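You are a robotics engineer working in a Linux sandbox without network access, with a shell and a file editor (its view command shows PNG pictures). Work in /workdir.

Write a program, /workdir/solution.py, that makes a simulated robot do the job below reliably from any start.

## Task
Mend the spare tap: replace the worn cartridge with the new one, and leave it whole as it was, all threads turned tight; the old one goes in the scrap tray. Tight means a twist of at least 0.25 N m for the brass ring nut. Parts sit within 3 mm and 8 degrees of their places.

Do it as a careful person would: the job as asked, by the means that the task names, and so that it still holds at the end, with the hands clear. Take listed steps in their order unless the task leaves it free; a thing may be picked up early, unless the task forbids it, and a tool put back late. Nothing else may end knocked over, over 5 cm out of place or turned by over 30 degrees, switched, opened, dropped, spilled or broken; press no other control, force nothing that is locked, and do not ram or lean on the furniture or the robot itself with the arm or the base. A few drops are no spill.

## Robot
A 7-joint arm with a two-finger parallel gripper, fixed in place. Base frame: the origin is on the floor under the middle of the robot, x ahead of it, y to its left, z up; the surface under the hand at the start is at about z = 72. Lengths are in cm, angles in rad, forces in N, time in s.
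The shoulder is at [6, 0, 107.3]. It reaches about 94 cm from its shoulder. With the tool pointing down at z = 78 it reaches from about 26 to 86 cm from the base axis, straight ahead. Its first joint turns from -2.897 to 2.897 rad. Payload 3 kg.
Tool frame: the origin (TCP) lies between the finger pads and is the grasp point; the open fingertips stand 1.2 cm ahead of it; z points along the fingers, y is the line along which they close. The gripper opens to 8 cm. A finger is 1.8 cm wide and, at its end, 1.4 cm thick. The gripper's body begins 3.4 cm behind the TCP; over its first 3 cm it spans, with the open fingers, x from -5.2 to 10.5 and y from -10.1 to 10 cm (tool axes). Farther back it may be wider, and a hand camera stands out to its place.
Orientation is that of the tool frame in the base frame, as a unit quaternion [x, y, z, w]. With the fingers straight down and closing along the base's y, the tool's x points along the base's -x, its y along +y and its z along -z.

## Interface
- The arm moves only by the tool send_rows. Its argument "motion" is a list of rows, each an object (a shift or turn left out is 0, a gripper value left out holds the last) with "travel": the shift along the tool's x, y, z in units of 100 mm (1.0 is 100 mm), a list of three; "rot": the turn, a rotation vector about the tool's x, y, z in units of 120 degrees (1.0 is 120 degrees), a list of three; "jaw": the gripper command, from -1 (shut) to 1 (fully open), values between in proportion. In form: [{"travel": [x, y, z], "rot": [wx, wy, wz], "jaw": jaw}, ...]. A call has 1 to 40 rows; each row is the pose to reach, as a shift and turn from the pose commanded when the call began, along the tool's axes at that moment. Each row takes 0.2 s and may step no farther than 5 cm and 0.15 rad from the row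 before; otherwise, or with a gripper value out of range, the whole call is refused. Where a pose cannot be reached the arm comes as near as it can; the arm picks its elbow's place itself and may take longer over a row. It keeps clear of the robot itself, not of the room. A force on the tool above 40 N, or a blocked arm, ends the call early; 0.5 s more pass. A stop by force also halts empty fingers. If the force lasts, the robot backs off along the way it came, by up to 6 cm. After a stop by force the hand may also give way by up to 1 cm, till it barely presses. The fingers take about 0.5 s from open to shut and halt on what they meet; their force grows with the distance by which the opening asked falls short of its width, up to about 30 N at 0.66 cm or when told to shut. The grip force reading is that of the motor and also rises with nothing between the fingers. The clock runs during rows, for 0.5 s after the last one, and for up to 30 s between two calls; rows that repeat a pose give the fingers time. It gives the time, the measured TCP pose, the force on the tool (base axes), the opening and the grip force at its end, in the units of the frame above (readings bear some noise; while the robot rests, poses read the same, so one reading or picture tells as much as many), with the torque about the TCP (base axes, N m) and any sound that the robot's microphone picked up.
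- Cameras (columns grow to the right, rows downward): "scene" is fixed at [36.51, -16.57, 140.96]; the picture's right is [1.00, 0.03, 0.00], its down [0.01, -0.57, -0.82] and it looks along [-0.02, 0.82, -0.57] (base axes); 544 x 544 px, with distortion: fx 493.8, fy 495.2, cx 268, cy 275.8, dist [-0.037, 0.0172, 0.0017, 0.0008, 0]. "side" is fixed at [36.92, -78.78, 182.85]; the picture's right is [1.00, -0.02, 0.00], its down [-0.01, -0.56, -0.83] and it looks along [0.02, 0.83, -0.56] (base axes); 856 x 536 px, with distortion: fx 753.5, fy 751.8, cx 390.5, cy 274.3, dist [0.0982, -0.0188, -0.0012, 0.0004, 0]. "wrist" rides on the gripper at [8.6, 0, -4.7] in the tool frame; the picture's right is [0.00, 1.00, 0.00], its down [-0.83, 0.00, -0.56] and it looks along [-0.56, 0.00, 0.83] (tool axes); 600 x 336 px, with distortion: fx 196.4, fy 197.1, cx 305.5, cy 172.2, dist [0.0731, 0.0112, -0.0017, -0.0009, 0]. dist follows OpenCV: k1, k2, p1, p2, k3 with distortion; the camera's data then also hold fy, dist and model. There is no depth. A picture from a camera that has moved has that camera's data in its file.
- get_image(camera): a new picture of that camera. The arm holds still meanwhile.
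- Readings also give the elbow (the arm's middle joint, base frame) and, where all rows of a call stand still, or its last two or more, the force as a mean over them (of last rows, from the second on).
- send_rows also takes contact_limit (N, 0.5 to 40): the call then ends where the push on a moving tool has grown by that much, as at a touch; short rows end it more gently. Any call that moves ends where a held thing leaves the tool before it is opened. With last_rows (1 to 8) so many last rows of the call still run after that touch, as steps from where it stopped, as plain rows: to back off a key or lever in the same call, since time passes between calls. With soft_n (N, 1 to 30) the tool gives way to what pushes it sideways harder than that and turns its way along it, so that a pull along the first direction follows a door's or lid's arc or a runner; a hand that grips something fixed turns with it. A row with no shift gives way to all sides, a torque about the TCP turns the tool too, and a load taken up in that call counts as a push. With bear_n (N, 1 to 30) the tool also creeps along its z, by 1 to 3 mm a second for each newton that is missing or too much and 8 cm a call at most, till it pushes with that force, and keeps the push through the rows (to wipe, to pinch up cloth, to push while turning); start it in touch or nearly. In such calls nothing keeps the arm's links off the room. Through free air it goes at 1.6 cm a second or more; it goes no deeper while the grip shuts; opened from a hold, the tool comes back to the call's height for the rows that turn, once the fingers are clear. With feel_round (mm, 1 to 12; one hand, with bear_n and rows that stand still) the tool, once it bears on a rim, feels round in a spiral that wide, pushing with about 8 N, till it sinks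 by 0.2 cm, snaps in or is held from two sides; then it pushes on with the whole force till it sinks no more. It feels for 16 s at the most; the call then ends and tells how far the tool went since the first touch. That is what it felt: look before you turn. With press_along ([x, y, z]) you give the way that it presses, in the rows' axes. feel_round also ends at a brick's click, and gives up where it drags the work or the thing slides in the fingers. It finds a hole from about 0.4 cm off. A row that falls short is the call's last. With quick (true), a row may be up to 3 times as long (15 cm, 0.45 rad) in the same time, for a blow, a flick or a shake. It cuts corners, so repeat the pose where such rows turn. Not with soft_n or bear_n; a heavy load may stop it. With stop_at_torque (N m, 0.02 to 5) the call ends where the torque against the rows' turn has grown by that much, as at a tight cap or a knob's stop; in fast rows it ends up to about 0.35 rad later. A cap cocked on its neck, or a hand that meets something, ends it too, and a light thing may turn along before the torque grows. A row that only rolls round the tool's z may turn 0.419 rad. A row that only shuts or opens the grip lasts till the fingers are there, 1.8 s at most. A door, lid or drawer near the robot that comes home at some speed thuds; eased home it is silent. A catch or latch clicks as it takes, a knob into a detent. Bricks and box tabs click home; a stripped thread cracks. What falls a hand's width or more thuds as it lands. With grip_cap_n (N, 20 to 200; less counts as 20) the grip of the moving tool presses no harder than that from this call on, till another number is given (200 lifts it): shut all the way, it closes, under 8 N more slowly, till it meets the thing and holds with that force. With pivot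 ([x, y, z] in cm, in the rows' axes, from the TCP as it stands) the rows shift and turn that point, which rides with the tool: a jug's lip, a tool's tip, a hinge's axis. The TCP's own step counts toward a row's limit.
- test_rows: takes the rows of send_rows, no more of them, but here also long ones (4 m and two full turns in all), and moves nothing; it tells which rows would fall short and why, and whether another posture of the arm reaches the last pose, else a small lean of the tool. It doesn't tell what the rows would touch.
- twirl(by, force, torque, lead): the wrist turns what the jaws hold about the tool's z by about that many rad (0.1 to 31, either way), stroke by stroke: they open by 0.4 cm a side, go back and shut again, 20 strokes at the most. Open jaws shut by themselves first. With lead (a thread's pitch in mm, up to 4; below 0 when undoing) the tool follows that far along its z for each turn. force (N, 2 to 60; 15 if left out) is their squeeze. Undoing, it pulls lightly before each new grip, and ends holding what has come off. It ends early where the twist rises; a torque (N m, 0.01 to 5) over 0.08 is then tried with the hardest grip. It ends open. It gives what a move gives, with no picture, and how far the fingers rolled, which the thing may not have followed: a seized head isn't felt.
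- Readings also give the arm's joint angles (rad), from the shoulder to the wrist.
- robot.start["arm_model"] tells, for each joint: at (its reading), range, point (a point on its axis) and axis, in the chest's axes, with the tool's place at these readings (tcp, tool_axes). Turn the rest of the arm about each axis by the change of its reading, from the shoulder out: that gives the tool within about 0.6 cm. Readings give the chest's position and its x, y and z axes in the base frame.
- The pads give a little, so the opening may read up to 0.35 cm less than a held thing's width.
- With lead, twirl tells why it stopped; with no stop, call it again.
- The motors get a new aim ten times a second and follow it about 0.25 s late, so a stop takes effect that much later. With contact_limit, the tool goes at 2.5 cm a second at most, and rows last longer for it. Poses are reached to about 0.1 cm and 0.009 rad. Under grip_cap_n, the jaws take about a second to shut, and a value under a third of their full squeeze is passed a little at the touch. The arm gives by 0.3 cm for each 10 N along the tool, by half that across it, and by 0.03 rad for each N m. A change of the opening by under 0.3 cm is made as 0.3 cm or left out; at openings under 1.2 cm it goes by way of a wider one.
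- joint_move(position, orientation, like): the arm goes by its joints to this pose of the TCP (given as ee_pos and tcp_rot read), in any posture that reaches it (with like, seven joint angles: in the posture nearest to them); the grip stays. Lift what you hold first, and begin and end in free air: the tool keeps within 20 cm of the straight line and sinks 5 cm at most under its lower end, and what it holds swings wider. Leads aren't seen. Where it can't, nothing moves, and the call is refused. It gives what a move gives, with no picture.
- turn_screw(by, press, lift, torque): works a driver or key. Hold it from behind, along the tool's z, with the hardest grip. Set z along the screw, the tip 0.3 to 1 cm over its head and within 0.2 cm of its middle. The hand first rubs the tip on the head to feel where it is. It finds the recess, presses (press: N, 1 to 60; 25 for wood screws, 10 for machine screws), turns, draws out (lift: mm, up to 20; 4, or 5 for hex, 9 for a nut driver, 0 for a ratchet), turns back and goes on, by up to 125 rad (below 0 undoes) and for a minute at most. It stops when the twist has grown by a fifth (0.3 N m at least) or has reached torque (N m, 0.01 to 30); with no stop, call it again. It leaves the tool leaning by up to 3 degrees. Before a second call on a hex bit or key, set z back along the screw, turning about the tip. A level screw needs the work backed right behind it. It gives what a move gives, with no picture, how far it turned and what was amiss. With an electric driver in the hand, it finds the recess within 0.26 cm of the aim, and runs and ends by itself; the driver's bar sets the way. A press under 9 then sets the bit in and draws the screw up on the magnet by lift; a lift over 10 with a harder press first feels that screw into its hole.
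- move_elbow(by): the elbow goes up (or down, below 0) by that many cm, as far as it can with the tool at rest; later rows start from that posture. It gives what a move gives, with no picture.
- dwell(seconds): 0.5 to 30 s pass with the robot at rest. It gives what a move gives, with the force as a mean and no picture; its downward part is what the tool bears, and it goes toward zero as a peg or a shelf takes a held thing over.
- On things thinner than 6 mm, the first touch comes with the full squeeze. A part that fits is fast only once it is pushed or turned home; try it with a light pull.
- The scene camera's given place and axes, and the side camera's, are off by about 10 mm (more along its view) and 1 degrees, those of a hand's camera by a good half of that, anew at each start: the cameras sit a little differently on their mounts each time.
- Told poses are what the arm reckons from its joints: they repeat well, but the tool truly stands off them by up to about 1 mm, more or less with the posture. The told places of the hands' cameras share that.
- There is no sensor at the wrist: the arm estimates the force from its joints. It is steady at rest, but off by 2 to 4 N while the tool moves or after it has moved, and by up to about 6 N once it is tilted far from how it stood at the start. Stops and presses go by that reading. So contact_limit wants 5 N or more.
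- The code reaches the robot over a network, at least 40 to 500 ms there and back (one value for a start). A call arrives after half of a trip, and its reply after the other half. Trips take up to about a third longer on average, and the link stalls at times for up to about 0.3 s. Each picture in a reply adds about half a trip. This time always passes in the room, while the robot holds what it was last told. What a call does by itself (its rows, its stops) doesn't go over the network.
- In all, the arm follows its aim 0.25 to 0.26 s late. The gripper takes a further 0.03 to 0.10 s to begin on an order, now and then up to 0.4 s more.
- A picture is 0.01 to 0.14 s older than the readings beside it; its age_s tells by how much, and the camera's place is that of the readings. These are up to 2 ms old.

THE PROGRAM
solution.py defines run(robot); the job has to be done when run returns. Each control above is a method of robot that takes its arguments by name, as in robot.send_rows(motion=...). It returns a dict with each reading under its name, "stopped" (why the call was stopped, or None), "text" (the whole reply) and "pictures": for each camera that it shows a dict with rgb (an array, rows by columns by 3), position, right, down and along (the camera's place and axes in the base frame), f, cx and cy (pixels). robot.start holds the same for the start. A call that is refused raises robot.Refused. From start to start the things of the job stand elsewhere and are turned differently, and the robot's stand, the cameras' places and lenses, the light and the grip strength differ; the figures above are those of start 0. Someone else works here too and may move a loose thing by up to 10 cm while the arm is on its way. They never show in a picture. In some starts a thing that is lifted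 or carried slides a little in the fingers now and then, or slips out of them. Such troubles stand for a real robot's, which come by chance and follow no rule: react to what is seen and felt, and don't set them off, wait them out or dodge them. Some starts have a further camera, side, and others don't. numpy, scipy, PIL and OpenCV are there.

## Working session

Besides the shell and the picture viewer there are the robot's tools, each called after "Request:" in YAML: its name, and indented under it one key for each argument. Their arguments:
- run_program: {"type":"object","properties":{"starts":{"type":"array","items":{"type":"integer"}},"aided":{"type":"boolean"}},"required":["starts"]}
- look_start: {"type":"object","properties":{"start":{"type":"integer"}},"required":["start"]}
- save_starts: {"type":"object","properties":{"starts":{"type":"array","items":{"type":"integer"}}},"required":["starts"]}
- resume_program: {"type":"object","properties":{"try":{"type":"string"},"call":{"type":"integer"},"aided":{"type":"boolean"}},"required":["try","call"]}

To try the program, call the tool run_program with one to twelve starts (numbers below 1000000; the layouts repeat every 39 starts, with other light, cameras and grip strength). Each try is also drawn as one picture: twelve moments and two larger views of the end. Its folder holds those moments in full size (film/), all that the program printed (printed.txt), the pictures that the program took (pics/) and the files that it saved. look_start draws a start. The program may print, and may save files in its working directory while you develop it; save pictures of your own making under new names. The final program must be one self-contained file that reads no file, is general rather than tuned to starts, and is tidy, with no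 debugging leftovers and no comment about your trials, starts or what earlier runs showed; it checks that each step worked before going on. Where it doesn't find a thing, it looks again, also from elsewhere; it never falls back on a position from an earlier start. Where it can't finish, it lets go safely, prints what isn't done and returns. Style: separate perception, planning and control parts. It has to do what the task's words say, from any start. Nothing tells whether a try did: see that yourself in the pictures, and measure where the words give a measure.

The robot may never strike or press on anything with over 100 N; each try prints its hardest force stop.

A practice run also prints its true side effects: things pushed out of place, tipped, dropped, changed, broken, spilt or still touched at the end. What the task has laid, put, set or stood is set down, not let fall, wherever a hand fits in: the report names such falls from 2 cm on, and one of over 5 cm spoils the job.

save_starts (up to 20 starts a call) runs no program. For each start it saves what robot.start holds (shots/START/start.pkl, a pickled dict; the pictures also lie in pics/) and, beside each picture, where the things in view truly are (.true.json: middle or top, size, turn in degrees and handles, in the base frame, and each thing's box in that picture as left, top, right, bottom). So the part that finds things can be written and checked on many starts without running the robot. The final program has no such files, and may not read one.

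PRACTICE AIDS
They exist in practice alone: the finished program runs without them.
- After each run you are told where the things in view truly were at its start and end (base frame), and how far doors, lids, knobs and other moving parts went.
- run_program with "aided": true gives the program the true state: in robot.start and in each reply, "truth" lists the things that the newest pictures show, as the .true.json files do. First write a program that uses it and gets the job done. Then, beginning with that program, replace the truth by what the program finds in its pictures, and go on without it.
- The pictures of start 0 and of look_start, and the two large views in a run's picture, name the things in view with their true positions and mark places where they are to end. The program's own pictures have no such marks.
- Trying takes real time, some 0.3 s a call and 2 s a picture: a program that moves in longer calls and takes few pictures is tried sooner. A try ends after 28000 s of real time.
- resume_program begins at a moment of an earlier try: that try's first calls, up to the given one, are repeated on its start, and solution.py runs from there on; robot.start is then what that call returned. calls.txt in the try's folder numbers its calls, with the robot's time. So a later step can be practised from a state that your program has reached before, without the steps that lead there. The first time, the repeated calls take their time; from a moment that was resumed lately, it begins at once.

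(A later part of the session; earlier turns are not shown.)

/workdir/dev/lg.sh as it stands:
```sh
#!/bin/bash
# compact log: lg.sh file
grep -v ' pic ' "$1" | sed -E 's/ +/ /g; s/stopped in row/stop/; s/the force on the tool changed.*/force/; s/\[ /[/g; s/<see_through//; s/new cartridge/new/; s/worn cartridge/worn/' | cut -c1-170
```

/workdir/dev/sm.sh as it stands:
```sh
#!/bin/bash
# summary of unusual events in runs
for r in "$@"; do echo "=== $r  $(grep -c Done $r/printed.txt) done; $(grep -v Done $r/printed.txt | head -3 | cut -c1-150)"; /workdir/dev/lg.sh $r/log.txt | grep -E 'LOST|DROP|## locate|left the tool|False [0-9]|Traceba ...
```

```bash
cd /workdir && dev/sm.sh runs/025_start{10,19,8}; dev/lg.sh runs/025_start11/log.txt | sed -n '/worn True/,$p' | grep -v 'find_again\|jaws' | head -60;  dev/lg.sh runs/025_start8/log.txt | tail -32 | head -26
```

```text
=== runs/025_start10  4 done; Stopped: the new cartridge lies where the hand can't take it. Not done: fit the new cartridge; fit the ring nut; fit the dome; fit the lever
 ## locate new at [-19.26 -7.02 0.01] yaw -74 tilt 0 | err [-0.05 -0.05 -0.04] yaw 0 tilt 0 rib True 3.9s
 93 test would fall short: row 2, 3, 4, 5, 6, 7, 8, 9, 10, 11, 12, 13, 14, 15 (row 2: the arm is stretched; short by 4.2 cm and 0.908 rad; another pos
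 94 test would fall short: row 2, 3, 4, 5, 6, 7, 8, 9, 10, 11, 12, 13, 14, 15 (row 2: the arm is stretched; short by 4.2 cm and 0.908 rad; another pos
 95 test would fall short: row 2, 3, 4, 5, 6, 7, 8, 9, 10, 11, 12, 13, 14, 15 (row 2: the arm is stretched; short by 4.2 cm and 0.908 rad; another pos
 96 test would fall short: row 11, 12, 13, 14, 15 (row 11: joint 5, 6 at its end (1 is at the shoulder); short by 0.1 cm and 0.227 rad; another postur
 97 test would fall short: row 10, 11, 12, 13, 14, 15 (row 10: joint 5, 6 at its end (1 is at the shoulder); short by 2.1 cm and 0.122 rad; another po
 98 test would fall short: row 10, 11, 12, 13, 14, 15 (row 10: joint 5, 6 at its end (1 is at the shoulder); short by 4.1 cm and 0.349 rad; another po
 99 test would fall short: row 11, 12, 13, 14, 15 (row 11: joint 6 at its end (1 is at the shoulder); short by 0.1 cm and 0.14 rad; another posture of
100 test would fall short: row 11, 12 (row 11: joint 5, 6 at its end (1 is at the shoulder); short by 5.0 cm and 0.367 rad; another posture of the arm
101 test would fall short: row 10 (row 10: joint 5, 6 at its end (1 is at the shoulder); short by 1.2 cm and 0.122 rad; another posture of the arm rea
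102 test would fall short: row 12, 13, 14, 15 (row 12: joint 5, 6 at its end (1 is at the shoulder); short by 0.1 cm and 0.419 rad; another posture of
103 test would fall short: row 11, 12 (row 11: joint 5, 6 at its end (1 is at the shoulder); short by 2.9 cm and 0.244 rad; another posture of the arm
 ## locate new at [-22.28 -26.87 -0.99] yaw 166 tilt 0 | err [-0.11 -0.07 -0.04] yaw 1 tilt 0 rib True 3.9s
128 t278 move<pick<shift n2 [-26.04 -23.5 78.75] [271 52 0] q7 -12 F[-3 2 0] w 6.59 ['out of reach, approached as far as the arm can: row 1 (row 1: th
 ## locate new at [-19.19 -7.04 0.01] yaw -106 tilt 0 | err [-0.07 -0.01 -0.04] yaw -1 tilt 0 rib True 3.2s
145 test would fall short: row 2, 3, 4, 5, 6, 7, 8, 9, 10, 11, 12, 13, 14, 15 (row 2: the arm is stretched; short by 4.4 cm and 0.942 rad; another pos
146 test would fall short: row 2, 3, 4, 5, 6, 7, 8, 9, 10, 11, 12, 13, 14, 15 (row 2: the arm is stretched; short by 4.4 cm and 0.942 rad; another pos
147 test would fall short: row 2, 3, 4, 5, 6, 7, 8, 9, 10, 11, 12, 13, 14, 15 (row 2: the arm is stretched; short by 4.4 cm and 0.942 rad; another pos
148 test would fall short: row 3, 4, 5, 6, 7, 8, 9, 10, 11, 12, 13, 14, 15 (row 3: joint 6, 7 at its end (1 is at the shoulder); short by 0.7 cm and 0
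149 test would fall short: row 3, 4, 5, 6, 7, 8, 9, 10, 11, 12, 13, 14, 15 (row 3: joint 6, 7 at its end (1 is at the shoulder); short by 0.7 cm and 0
150 test would fall short: row 3, 4, 5, 6, 7, 8, 9, 10, 11, 12, 13, 14, 15 (row 3: joint 6, 7 at its end (1 is at the shoulder); short by 0.7 cm and 0
151 test would fall short: row 10, 11, 12, 13, 14, 15 (row 10: joint 5, 6 at its end (1 is at the shoulder); short by 0.1 cm and 0.052 rad; another po
152 test would fall short: row 10, 11, 12, 13, 14, 15 (row 10: joint 5, 6 at its end (1 is at the shoulder); short by 3.1 cm and 0.175 rad; another po
153 test would fall short: row 10, 11, 12, 13, 14, 15 (row 10: joint 5, 6 at its end (1 is at the shoulder); short by 4.8 cm and 0.401 rad; another po
154 test would fall short: row 11, 12, 13, 14, 15 (row 11: joint 5, 6 at its end (1 is at the shoulder); short by 0.2 cm and 0.14 rad; another posture
155 test would fall short: row 11, 12, 13, 14, 15 (row 11: joint 5, 6 at its end (1 is at the shoulder); short by 5.6 cm and 0.401 rad; another postur
156 test would fall short: row 10, 11 (row 10: joint 5, 6 at its end (1 is at the shoulder); short by 1.4 cm and 0.14 rad; another posture of the arm 
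157 test would fall short: row 11, 12, 13, 14, 15 (row 11: joint 5, 6 at its end (1 is at the shoulder); short by 0.0 cm and 0.052 rad; another postur
158 test would fall short: row 11, 12 (row 11: joint 5, 6 at its end (1 is at the shoulder); short by 3.2 cm and 0.262 rad; another posture of the arm
 ## locate new at [-22.16 -26.93 -0.99] yaw -18 tilt 0 | err [0.12 -0.16 -0.04] yaw -154 tilt 0 rib False 3.8s
180 test would fall short: row 3 (row 3: the arm is stretched; short by 0.4 cm and 0.07 rad; another posture of the arm reaches the last pose)
181 test would fall short: row 3 (row 3: the arm is stretched; short by 0.4 cm and 0.07 rad; another posture of the arm reaches the last pose)
182 test would fall short: row 3 (row 3: the arm is stretched; short by 0.4 cm and 0.07 rad; another posture of the arm reaches the last pose)
 ## locate new at [-19.31 -7.28 0.01] yaw -146 tilt 0 | err [-0.08 -0.05 -0.04] yaw -0 tilt 0 rib True 3.6s
203 test would fall short: row 2, 3, 4, 5, 6, 7, 8, 9, 10, 11, 12, 13, 14, 15 (row 2: the arm is stretched; short by 4.9 cm and 0.908 rad; another pos
204 test would fall short: row 2, 3, 4, 5, 6, 7, 8, 9, 10 (row 2: the arm is stretched; short by 4.9 cm and 0.908 rad; another posture of the arm reac
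205 test would fall short: row 2, 3, 4, 5, 6, 7, 8, 9, 10 (row 2: the arm is stretched; short by 4.9 cm and 0.908 rad; another posture of the arm reac
206 test would fall short: row 2, 3, 4, 5, 6, 7, 8, 9, 10, 11, 12, 13, 14, 15 (row 2: the arm is stretched; short by 4.7 cm and 0.942 rad; another pos
207 test would fall short: row 2, 3, 4, 5, 6, 7, 8, 9, 10, 11 (row 2: the arm is stretched; short by 4.7 cm and 0.942 rad; another posture of the arm 
208 test would fall short: row 2, 3, 4, 5, 6, 7, 8, 9, 10 (row 2: the arm is stretched; short by 4.7 cm and 0.942 rad; another posture of the arm reac
209 test would fall short: row 2, 3, 4, 5, 6, 7, 8, 9, 10, 11, 12, 13, 14, 15 (row 2: the arm is stretched; short by 4.1 cm and 0.89 rad; another post
210 test would fall short: row 2, 3, 4, 5, 6, 7, 8, 9, 10, 11, 12, 13, 14, 15 (row 2: the arm is stretched; short by 4.1 cm and 0.89 rad; another post
211 test would fall short: row 2, 3, 4, 5, 6, 7, 8, 9, 10, 11, 12, 13, 14, 15 (row 2: the arm is stretched; short by 4.1 cm and 0.89 rad; another post
212 test would fall short: row 4, 5, 6, 7, 8, 9, 10, 11, 12, 13, 14, 15 (row 4: joint 5, 6 at its end (1 is at the shoulder); short by 1.2 cm and 0.01
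213 test would fall short: row 4, 5, 6, 7, 8, 9, 10, 11, 12, 13, 14, 15 (row 4: joint 5, 6 at its end (1 is at the shoulder); short by 1.2 cm and 0.01
214 test would fall short: row 4, 5, 6, 7, 8, 9, 10, 11, 12, 13, 14, 15 (row 4: joint 5, 6 at its end (1 is at the shoulder); short by 1.2 cm and 0.01
215 test would fall short: row 11, 12, 13, 14, 15 (row 11: joint 5, 6 at its end (1 is at the shoulder); short by 0.2 cm and 0.192 rad; another postur
216 test would fall short: row 10, 11, 12, 13, 14, 15 (row 10: joint 5, 6 at its end (1 is at the shoulder); short by 1.0 cm and 0.07 rad; another pos
217 test would fall short: row 10, 11, 12, 13, 14, 15 (row 10: joint 5, 6 at its end (1 is at the shoulder); short by 3.2 cm and 0.279 rad; another po
218 test would fall short: row 11, 12, 13, 14, 15 (row 11: joint 5, 6 at its end (1 is at the shoulder); short by 0.2 cm and 0.105 rad; another postur
219 test would fall short: row 11, 12 (row 11: joint 5, 6 at its end (1 is at the shoulder); short by 4.5 cm and 0.332 rad; another posture of the arm
220 test would fall short: row 10 (row 10: joint 5, 6 at its end (1 is at the shoulder); short by 0.6 cm and 0.07 rad; another posture of the arm reac
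221 test would fall short: row 2, 3, 4, 5, 6, 7, 8, 9, 10, 11, 12, 13, 14, 15 (row 2: the arm is stretched; short by 4.9 cm and 0.908 rad; another pos
222 test would fall short: row 2, 3, 4, 5, 6, 7, 8, 9, 10, 11, 12, 13, 14, 15 (row 2: the arm is stretched; short by 4.9 cm and 0.908 rad; another pos
223 test would fall short: row 2, 3, 4, 5, 6, 7, 8, 9, 10 (row 2: the arm is stretched; short by 4.9 cm and 0.908 rad; another posture of the arm reac
224 test would fall short: row 2, 3, 4, 5, 6, 7, 8, 9, 10, 11 (row 2: the arm is stretched; short by 4.7 cm and 0.942 rad; another posture of the arm 
225 test would fall short: row 2, 3, 4, 5, 6, 7, 8, 9, 10, 11, 12, 13, 14, 15 (row 2: the arm is stretched; short by 4.7 cm and 0.942 rad; another pos
226 test would fall short: row 2, 3, 4, 5, 6, 7, 8, 9, 10, 11 (row 2: the arm is stretched; short by 4.7 cm and 0.942 rad; another posture of the arm 
227 test would fall short: row 2, 3, 4, 5, 6, 7, 8, 9, 10, 11, 12, 13, 14, 15 (row 2: the arm is stretched; short by 4.1 cm and 0.89 rad; another post
228 test would fall short: row 2, 3, 4, 5, 6, 7, 8, 9, 10, 11, 12, 13, 14, 15 (row 2: the arm is stretched; short by 4.1 cm and 0.89 rad; another post
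229 test would fall short: row 2, 3, 4, 5, 6, 7, 8, 9, 10, 11, 12, 13, 14, 15 (row 2: the arm is stretched; short by 4.1 cm and 0.89 rad; another post
230 test would fall short: row 4, 5, 6, 7, 8, 9, 10, 11, 12, 13, 14, 15 (row 4: joint 5, 6 at its end (1 is at the shoulder); short by 1.2 cm and 0.01
231 test would fall short: row 4, 5, 6, 7, 8, 9, 10, 11, 12, 13, 14, 15 (row 4: joint 5, 6 at its end (1 is at the shoulder); short by 1.2 cm and 0.01
232 test would fall short: row 4, 5, 6, 7, 8, 9, 10, 11, 12, 13, 14, 15 (row 4: joint 5, 6 at its end (1 is at the shoulder); short by 1.2 cm and 0.01
233 test would fall short: row 10, 11, 12, 13, 14, 15 (row 10: joint 5, 6 at its end (1 is at the shoulder); short by 0.1 cm and 0.192 rad; another po
234 test would fall short: row 11, 12, 13, 14, 15 (row 11: joint 5, 6 at its end (1 is at the shoulder); short by 0.3 cm and 0.209 rad; another postur
235 test would fall short: row 10, 11, 12, 13, 14, 15 (row 10: joint 5, 6 at its end (1 is at the shoulder); short by 1.5 cm and 0.087 rad; another po
236 test would fall short: row 11, 12, 13, 14, 15 (row 11: joint 5, 6 at its end (1 is at the shoulder); short by 0.3 cm and 0.506 rad; another postur
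237 test would fall short: row 11, 12, 13, 14, 15 (row 11: joint 5, 6 at its end (1 is at the shoulder); short by 0.2 cm and 0.14 rad; another posture
238 test would fall short: row 11, 12, 13, 14, 15 (row 11: joint 5, 6 at its end (1 is at the shoulder); short by 4.6 cm and 0.349 rad; another postur
239 test would fall short: row 2, 3, 4, 5, 6, 7, 8, 9, 10, 11, 12, 13, 14, 15 (row 2: the arm is stretched; short by 4.9 cm and 0.908 rad; another pos
240 test would fall short: row 2, 3, 4, 5, 6, 7, 8, 9, 10 (row 2: the arm is stretched; short by 4.9 cm and 0.908 rad; another posture of the arm reac
241 test would fall short: row 2, 3, 4, 5, 6, 7, 8, 9, 10 (row 2: the arm is stretched; short by 4.9 cm and 0.908 rad; another posture of the arm reac
242 test would fall short: row 2, 3, 4, 5, 6, 7, 8, 9, 10, 11, 12, 13, 14, 15 (row 2: the arm is stretched; short by 4.7 cm and 0.942 rad; another pos
=== runs/025_start19  4 done; Stopped: the new cartridge lies where the hand can't take it. Not done: fit the new cartridge; fit the ring nut; fit the dome; fit the lever
=== runs/025_start8  4 done; Stopped: the arm was held up on its way. Not done: fit the new cartridge; fit the ring nut; fit the dome; fit the lever
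The hand could not be taken clear: the arm was held up on its way
 ## locate new at [-19.12 -6.96 0.01] yaw -60 tilt 0 | err [-0.03 0.06 -0.04] yaw -1 tilt 0 rib True 3.1s
 92 test would fall short: row 3 (row 3: the arm is stretched; short by 0.3 cm and 0.035 rad; another posture of the arm reaches the last pose)
 93 test would fall short: row 3 (row 3: the arm is stretched; short by 0.3 cm and 0.035 rad; another posture of the arm reaches the last pose)
 94 test would fall short: row 3 (row 3: the arm is stretched; short by 0.3 cm and 0.035 rad; another posture of the arm reaches the last pose)
 ## locate new at [-19.09 -6.94 0.01] yaw -30 tilt 0 | err [0.05 -0.02 -0.04] yaw -1 tilt 0 rib True 3.9s
118 t260 move<pick<shift n2 [-23.72 -4.79 79.66] [285 52 0] q7 -29 F[0 1 1] w 6.60 ['out of reach, approached as far as the arm can: row 1 (row 1: the
 ## locate new at [-19.17 -6.97 0.01] yaw 14 tilt 0 | err [-0.02 0. -0.04] yaw -2 tilt 0 rib True 3.7s
 ## locate new at [-19.17 -7.18 0.01] yaw 46 tilt 0 | err [0. -0. -0.04] yaw -1 tilt 0 rib True 3.8s
162 t357 feel<pick<shift n10 [-22.07 -5.32 78.07] [286 53 0] q7 -34 F[-1 0 0] w 6.60 ['out of reach, approached as far as the arm can: row 2 (row 2: j
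163 t358 move<withdraw<recover n5 [-23.54 -4.73 79.45] [286 53 0] q7 -29 F[0 0 0] w 6.60 ['out of reach, approached as far as the arm can: row 2 (row 
165 t360 move<withdraw<stand_clear n5 [-23.67 -4.77 79.61] [286 53 0] q7 -29 F[0 0 1] w 8.00 ['out of reach, approached as far as the arm can: row 1 (
 ## scrap ======== worn True 1.3s
 79 test every row is in reach
 80 t193 move<travel<pick n23 [-18.83 -5.49 79.77] [355 52 0] q7 -58 F[1 0 -3] w 8.02 
 82 t195 move<pick<shift n2 [-18.75 -5.66 79.7 ] [355 53 0] q7 -57 F[1 0 -2] w 6.61 
 ## confirm new at [-14.25 -1.94 0.01] yaw 40 tilt 0 | err [0.21 -0.03 -0.04] yaw 0 tilt 0 0.3s
 84 t197 move<pick<shift n3 [-17.32 -4.5 78.48] [355 52 0] q7 -58 F[2 1 -3] w 6.61 
 ## confirm new at [-14.27 -1.98 0.01] yaw 40 tilt 0 | err [0.17 -0.05 -0.04] yaw 0 tilt 0 0.3s
 86 t200 feel<pick<shift n10 [-14.29 -1.98 75.43] [355 52 0] q7 -59 F[-1 0 0] w 6.61 
 88 t203 move<travel<land n7 [-18.98 -7.03 77.94] [360 52 0] q7 -55 F[1 0 -1] w 3.38 off[-0.03 -0.01 -0.06] tilt 0 
 89 t206 feel<land<shift n11 [-19.04 -7.1 75.42] [360 52 0] q7 -54 F[-1 -3 0] w 3.38 off[-0.02 -0.02 -0.07] tilt 0 stop 9: force
 ## set_aside LOST [25.66 72.41 75.2 ]
 ## install LOST [25.66 72.41 75.2 ]
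 91 t209 move<withdraw<recover n5 [-22.88 -11.04 79.69] [360 52 0] q7 -54 F[0 0 -2] w 6.61 
 93 t215 move<travel<look_round n21 [-19.04 -7.05 95.47] [415 0 0] q7 -148 F[-2 1 -1] w 8.02 
 95 t220 move<travel<look_round n19 [-18.97 -7.07 95.55] [295 0 0] q7 -34 F[0 2 -3] w 8.02 
 97 t224 move<travel<look_round n19 [-19.02 -7.02 95.47] [175 0 0] q7 78 F[-2 3 -2] w 8.02 
 ## look_round support 10.6 area 14.0 tilt 0 3.9s
 ## locate new at [-19.16 -7.22 0.01] yaw 44 tilt 0 | err [-0.1 -0.02 -0.04] yaw -1 tilt 0 rib True 3.9s
 99 test would fall short: row 2, 3, 4, 5, 6, 7, 8, 9, 10, 11, 12, 13, 14, 15 (row 2: the arm is stretched; short by 5.7 cm and 1.134 rad; another posture of the arm reac
100 test would fall short: row 2, 3, 4, 5, 6, 7, 8, 9, 10, 11, 12 (row 2: the arm is stretched; short by 5.7 cm and 1.134 rad; another posture of the arm reaches the last
101 test would fall short: row 2, 3, 4, 5, 6, 7, 8, 9, 10, 11, 12, 13, 14, 15 (row 2: the arm is stretched; short by 5.7 cm and 1.134 rad; another posture of the arm reac
102 test would fall short: row 2, 3, 4, 5, 6, 7, 8, 9, 10, 11, 12, 13, 14, 15 (row 2: the arm is stretched; short by 5.5 cm and 1.187 rad; another posture of the arm reac
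103 test would fall short: row 2, 3, 4, 5, 6, 7, 8, 9, 10, 11, 12, 13, 14, 15 (row 2: the arm is stretched; short by 5.5 cm and 1.187 rad; another posture of the arm reac
104 test would fall short: row 2, 3, 4, 5, 6, 7, 8, 9, 10, 11, 12, 13, 14, 15 (row 2: the arm is stretched; short by 5.5 cm and 1.187 rad; another posture of the arm reac
105 test would fall short: row 2, 3, 4, 5, 6, 7, 8, 9, 10, 11, 12, 13, 14, 15 (row 2: the arm is stretched; short by 5.0 cm and 1.152 rad; another posture of the arm reac
106 test would fall short: row 2, 3, 4, 5, 6, 7, 8, 9, 10, 11, 12, 13, 14, 15 (row 2: the arm is stretched; short by 5.0 cm and 1.152 rad; another posture of the arm reac
107 test would fall short: row 2, 3, 4, 5, 6, 7, 8, 9, 10, 11, 12, 13, 14, 15 (row 2: the arm is stretched; short by 5.0 cm and 1.152 rad; another posture of the arm reac
108 test would fall short: row 10, 11, 12, 13, 14, 15 (row 10: joint 5, 6 at its end (1 is at the shoulder); short by 0.2 cm and 0.14 rad; another posture of the arm reac
109 test would fall short: row 10, 11, 12, 13, 14, 15 (row 10: joint 6 at its end (1 is at the shoulder); short by 3.0 cm and 0.314 rad; another posture of the arm reache
110 test would fall short: row 10, 11, 12, 13, 14, 15 (row 10: joint 5, 6 at its end (1 is at the shoulder); short by 1.5 cm and 0.105 rad; another posture of the arm rea
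111 test would fall short: row 11, 12, 13, 14, 15 (row 11: joint 6 at its end (1 is at the shoulder); short by 0.1 cm and 0.332 rad; another posture of the arm reaches th
112 test would fall short: row 10, 11, 12, 13, 14, 15 (row 10: joint 6 at its end (1 is at the shoulder); short by 0.9 cm and 0.105 rad; another posture of the arm reache
113 test would fall short: row 11, 12, 13, 14, 15 (row 11: joint 5, 6 at its end (1 is at the shoulder); short by 2.8 cm and 0.244 rad; another posture of the arm reaches
114 test would fall short: row 11, 12, 13, 14, 15 (row 11: joint 5, 6 at its end (1 is at the shoulder); short by 0.1 cm and 0.227 rad; another posture of the arm reaches
115 test would fall short: row 11, 12, 13, 14, 15 (row 11: joint 5, 6 at its end (1 is at the shoulder); short by 3.4 cm and 0.541 rad; another posture of the arm reaches
116 test would fall short: row 11, 12, 13, 14, 15 (row 11: joint 5, 6 at its end (1 is at the shoulder); short by 1.4 cm and 0.157 rad; another posture of the arm reaches
117 test would fall short: row 2, 3, 4, 5, 6, 7, 8, 9, 10, 11, 12, 13, 14, 15 (row 2: the arm is stretched; short by 5.7 cm and 1.134 rad; another posture of the arm reac
118 test would fall short: row 2, 3, 4, 5, 6, 7, 8, 9, 10 (row 2: the arm is stretched; short by 5.7 cm and 1.134 rad; another posture of the arm reaches the last pose)
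119 test would fall short: row 2, 3, 4, 5, 6, 7, 8, 9, 10, 11, 12, 13, 14, 15 (row 2: the arm is stretched; short by 5.7 cm and 1.134 rad; another posture of the arm reac
120 test would fall short: row 2, 3, 4, 5, 6, 7, 8, 9, 10, 11, 12, 13, 14, 15 (row 2: the arm is stretched; short by 5.5 cm and 1.187 rad; another posture of the arm reac
121 test would fall short: row 2, 3, 4, 5, 6, 7, 8, 9, 10, 11, 12, 13, 14, 15 (row 2: the arm is stretched; short by 5.5 cm and 1.187 rad; another posture of the arm reac
122 test would fall short: row 2, 3, 4, 5, 6, 7, 8, 9, 10, 11, 12, 13, 14, 15 (row 2: the arm is stretched; short by 5.5 cm and 1.187 rad; another posture of the arm reac
123 test would fall short: row 2, 3, 4, 5, 6, 7, 8, 9, 10, 11, 12, 13, 14, 15 (row 2: the arm is stretched; short by 5.0 cm and 1.152 rad; another posture of the arm reac
124 test would fall short: row 2, 3, 4, 5, 6, 7, 8, 9, 10, 11, 12, 13, 14, 15 (row 2: the arm is stretched; short by 5.0 cm and 1.152 rad; another posture of the arm reac
125 test would fall short: row 2, 3, 4, 5, 6, 7, 8, 9, 10, 11, 12, 13, 14, 15 (row 2: the arm is stretched; short by 5.0 cm and 1.152 rad; another posture of the arm reac
126 test would fall short: row 10, 11, 12, 13, 14, 15 (row 10: joint 6 at its end (1 is at the shoulder); short by 0.1 cm and 0.157 rad; another posture of the arm reache
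127 test would fall short: row 10, 11, 12, 13, 14, 15 (row 10: joint 6 at its end (1 is at the shoulder); short by 3.0 cm and 0.314 rad; another posture of the arm reache
128 test would fall short: row 10, 11, 12, 13, 14, 15 (row 10: joint 5, 6 at its end (1 is at the shoulder); short by 1.8 cm and 0.122 rad; another posture of the arm rea
129 test would fall short: row 11, 12, 13, 14, 15 (row 11: joint 6 at its end (1 is at the shoulder); short by 0.1 cm and 0.349 rad; another posture of the arm reaches th
130 test would fall short: row 10, 11, 12, 13, 14, 15 (row 10: joint 5, 6 at its end (1 is at the shoulder); short by 0.8 cm and 0.105 rad; another posture of the arm rea
131 test would fall short: row 11, 12, 13, 14, 15 (row 11: joint 5, 6 at its end (1 is at the shoulder); short by 3.1 cm and 0.279 rad; another posture of the arm reaches
132 test would fall short: row 11, 12, 13, 14, 15 (row 11: joint 5, 6 at its end (1 is at the shoulder); short by 0.2 cm and 0.262 rad; another posture of the arm reaches
133 test would fall short: row 11, 12, 13, 14, 15 (row 11: joint 5, 6 at its end (1 is at the shoulder); short by 3.5 cm and 0.559 rad; another posture of the arm reaches
134 test would fall short: row 11, 12, 13, 14, 15 (row 11: joint 5, 6 at its end (1 is at the shoulder); short by 1.6 cm and 0.175 rad; another posture of the arm reaches
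135 test would fall short: row 2, 3, 4, 5, 6, 7, 8, 9, 10, 11, 12, 13, 14, 15 (row 2: the arm is stretched; short by 5.7 cm and 1.134 rad; another posture of the arm reac
136 test would fall short: row 2, 3, 4, 5, 6, 7, 8, 9, 10, 11, 12, 13, 14, 15 (row 2: the arm is stretched; short by 5.7 cm and 1.134 rad; another posture of the arm reac
137 test would fall short: row 2, 3, 4, 5, 6, 7, 8, 9, 10 (row 2: the arm is stretched; short by 5.7 cm and 1.134 rad; another posture of the arm reaches the last pose)
138 test would fall short: row 2, 3, 4, 5, 6, 7, 8, 9, 10, 11, 12, 13, 14, 15 (row 2: the arm is stretched; short by 5.5 cm and 1.187 rad; another posture of the arm reac
140 t237 move<withdraw<stand_clear n5 [-18.97 -7.08 102.48] [175 0 0] q7 78 F[-1 0 -2] w 8.02 
141 t239 move<travel<stand_clear n9 [-0.08 -13.93 105. ] [225 0 0] q7 17 F[0 2 -2] w 8.02 
145 t318 feel<land<shift n11 [-18.94 -7. 75.35] [330 53 0] q7 -36 F[-1 0 2] w 3.60 off[-0.08 0.11 -0.27] tilt 0 stop 9: force
146 t320 jaws<let_go<land n3 [-18.93 -7.01 75.35] [330 53 0] q7 -36 F[0 1 1] w 6.60 
 ## set_aside LOST [29.36 54.8 75.2 ]
 ## install LOST [29.36 54.8 75.2 ]
147 t322 move<withdraw<recover n5 [-24.29 -8.37 79.58] [330 53 0] q7 -38 F[0 0 0] w 6.60 
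148 t323 jaws<withdraw<recover n3 [-24.29 -8.37 79.58] [330 53 0] q7 -38 F[0 0 0] w 8.00 
149 t329 move<travel<look_round n25 [-18.89 -6.98 95.47] [407 0 0] q7 -158 F[0 2 0] w 8.00 
151 t333 move<travel<look_round n19 [-18.98 -7.01 95.5 ] [287 0 0] q7 -41 F[-1 1 1] w 8.00 
153 t338 move<travel<look_round n19 [-18.89 -6.96 95.52] [167 0 0] q7 76 F[0 1 1] w 8.00 
 ## look_round support 10.4 area 13.8 tilt 0 3.8s
 ## locate new at [-19.17 -7.18 0.01] yaw 46 tilt 0 | err [0. -0. -0.04] yaw -1 tilt 0 rib True 3.8s
155 test every row is in reach
156 t351 move<travel<pick n31 [-23.67 -5.14 79.64] [286 53 0] q7 -28 F[-1 1 2] w 8.00 
157 t353 jaws<pick<shift n3 [-23.67 -5.14 79.63] [286 53 0] q7 -28 F[-1 1 2] w 6.60 
158 t354 move<pick<shift n2 [-23.89 -4.69 79.7 ] [286 52 0] q7 -31 F[0 0 1] w 6.60 
 ## find_again support 8.5 area 12.4 moved [0.1 -0.24 0. ]
 ## confirm new at [-18.93 -7.28 0.01] yaw 46 tilt 0 | err [0.11 -0.24 -0.04] yaw -1 tilt 0 0.3s
160 t355 move<pick<shift n3 [-22.58 -5.17 78.52] [286 53 0] q7 -33 F[-1 2 1] w 6.60 
 ## find_again support 7.8 area 10.9 moved [-0.02 0.02 0. ]
 ## confirm new at [-18.95 -7.28 0.01] yaw 46 tilt 0 | err [0.09 -0.22 -0.04] yaw -1 tilt 0 0.3s
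162 t357 feel<pick<shift n10 [-22.07 -5.32 78.07] [286 53 0] q7 -34 F[-1 0 0] w 6.60 ['out of reach, approached as far as the arm can: row 2 (row 2: joint 4 at its end (1
 ## set_aside LOST [28.29 58.19 78.07]
 ## install LOST [28.29 58.19 78.07]
163 t358 move<withdraw<recover n5 [-23.54 -4.73 79.45] [286 53 0] q7 -29 F[0 0 0] w 6.60 ['out of reach, approached as far as the arm can: row 2 (row 2: the arm is stretc
164 t359 jaws<let_go<stand_clear n3 [-23.54 -4.73 79.45] [286 53 0] q7 -29 F[0 0 0] w 8.00 
165 t360 move<withdraw<stand_clear n5 [-23.67 -4.77 79.61] [286 53 0] q7 -29 F[0 0 1] w 8.00 ['out of reach, approached as far as the arm can: row 1 (row 1: the arm is st
```

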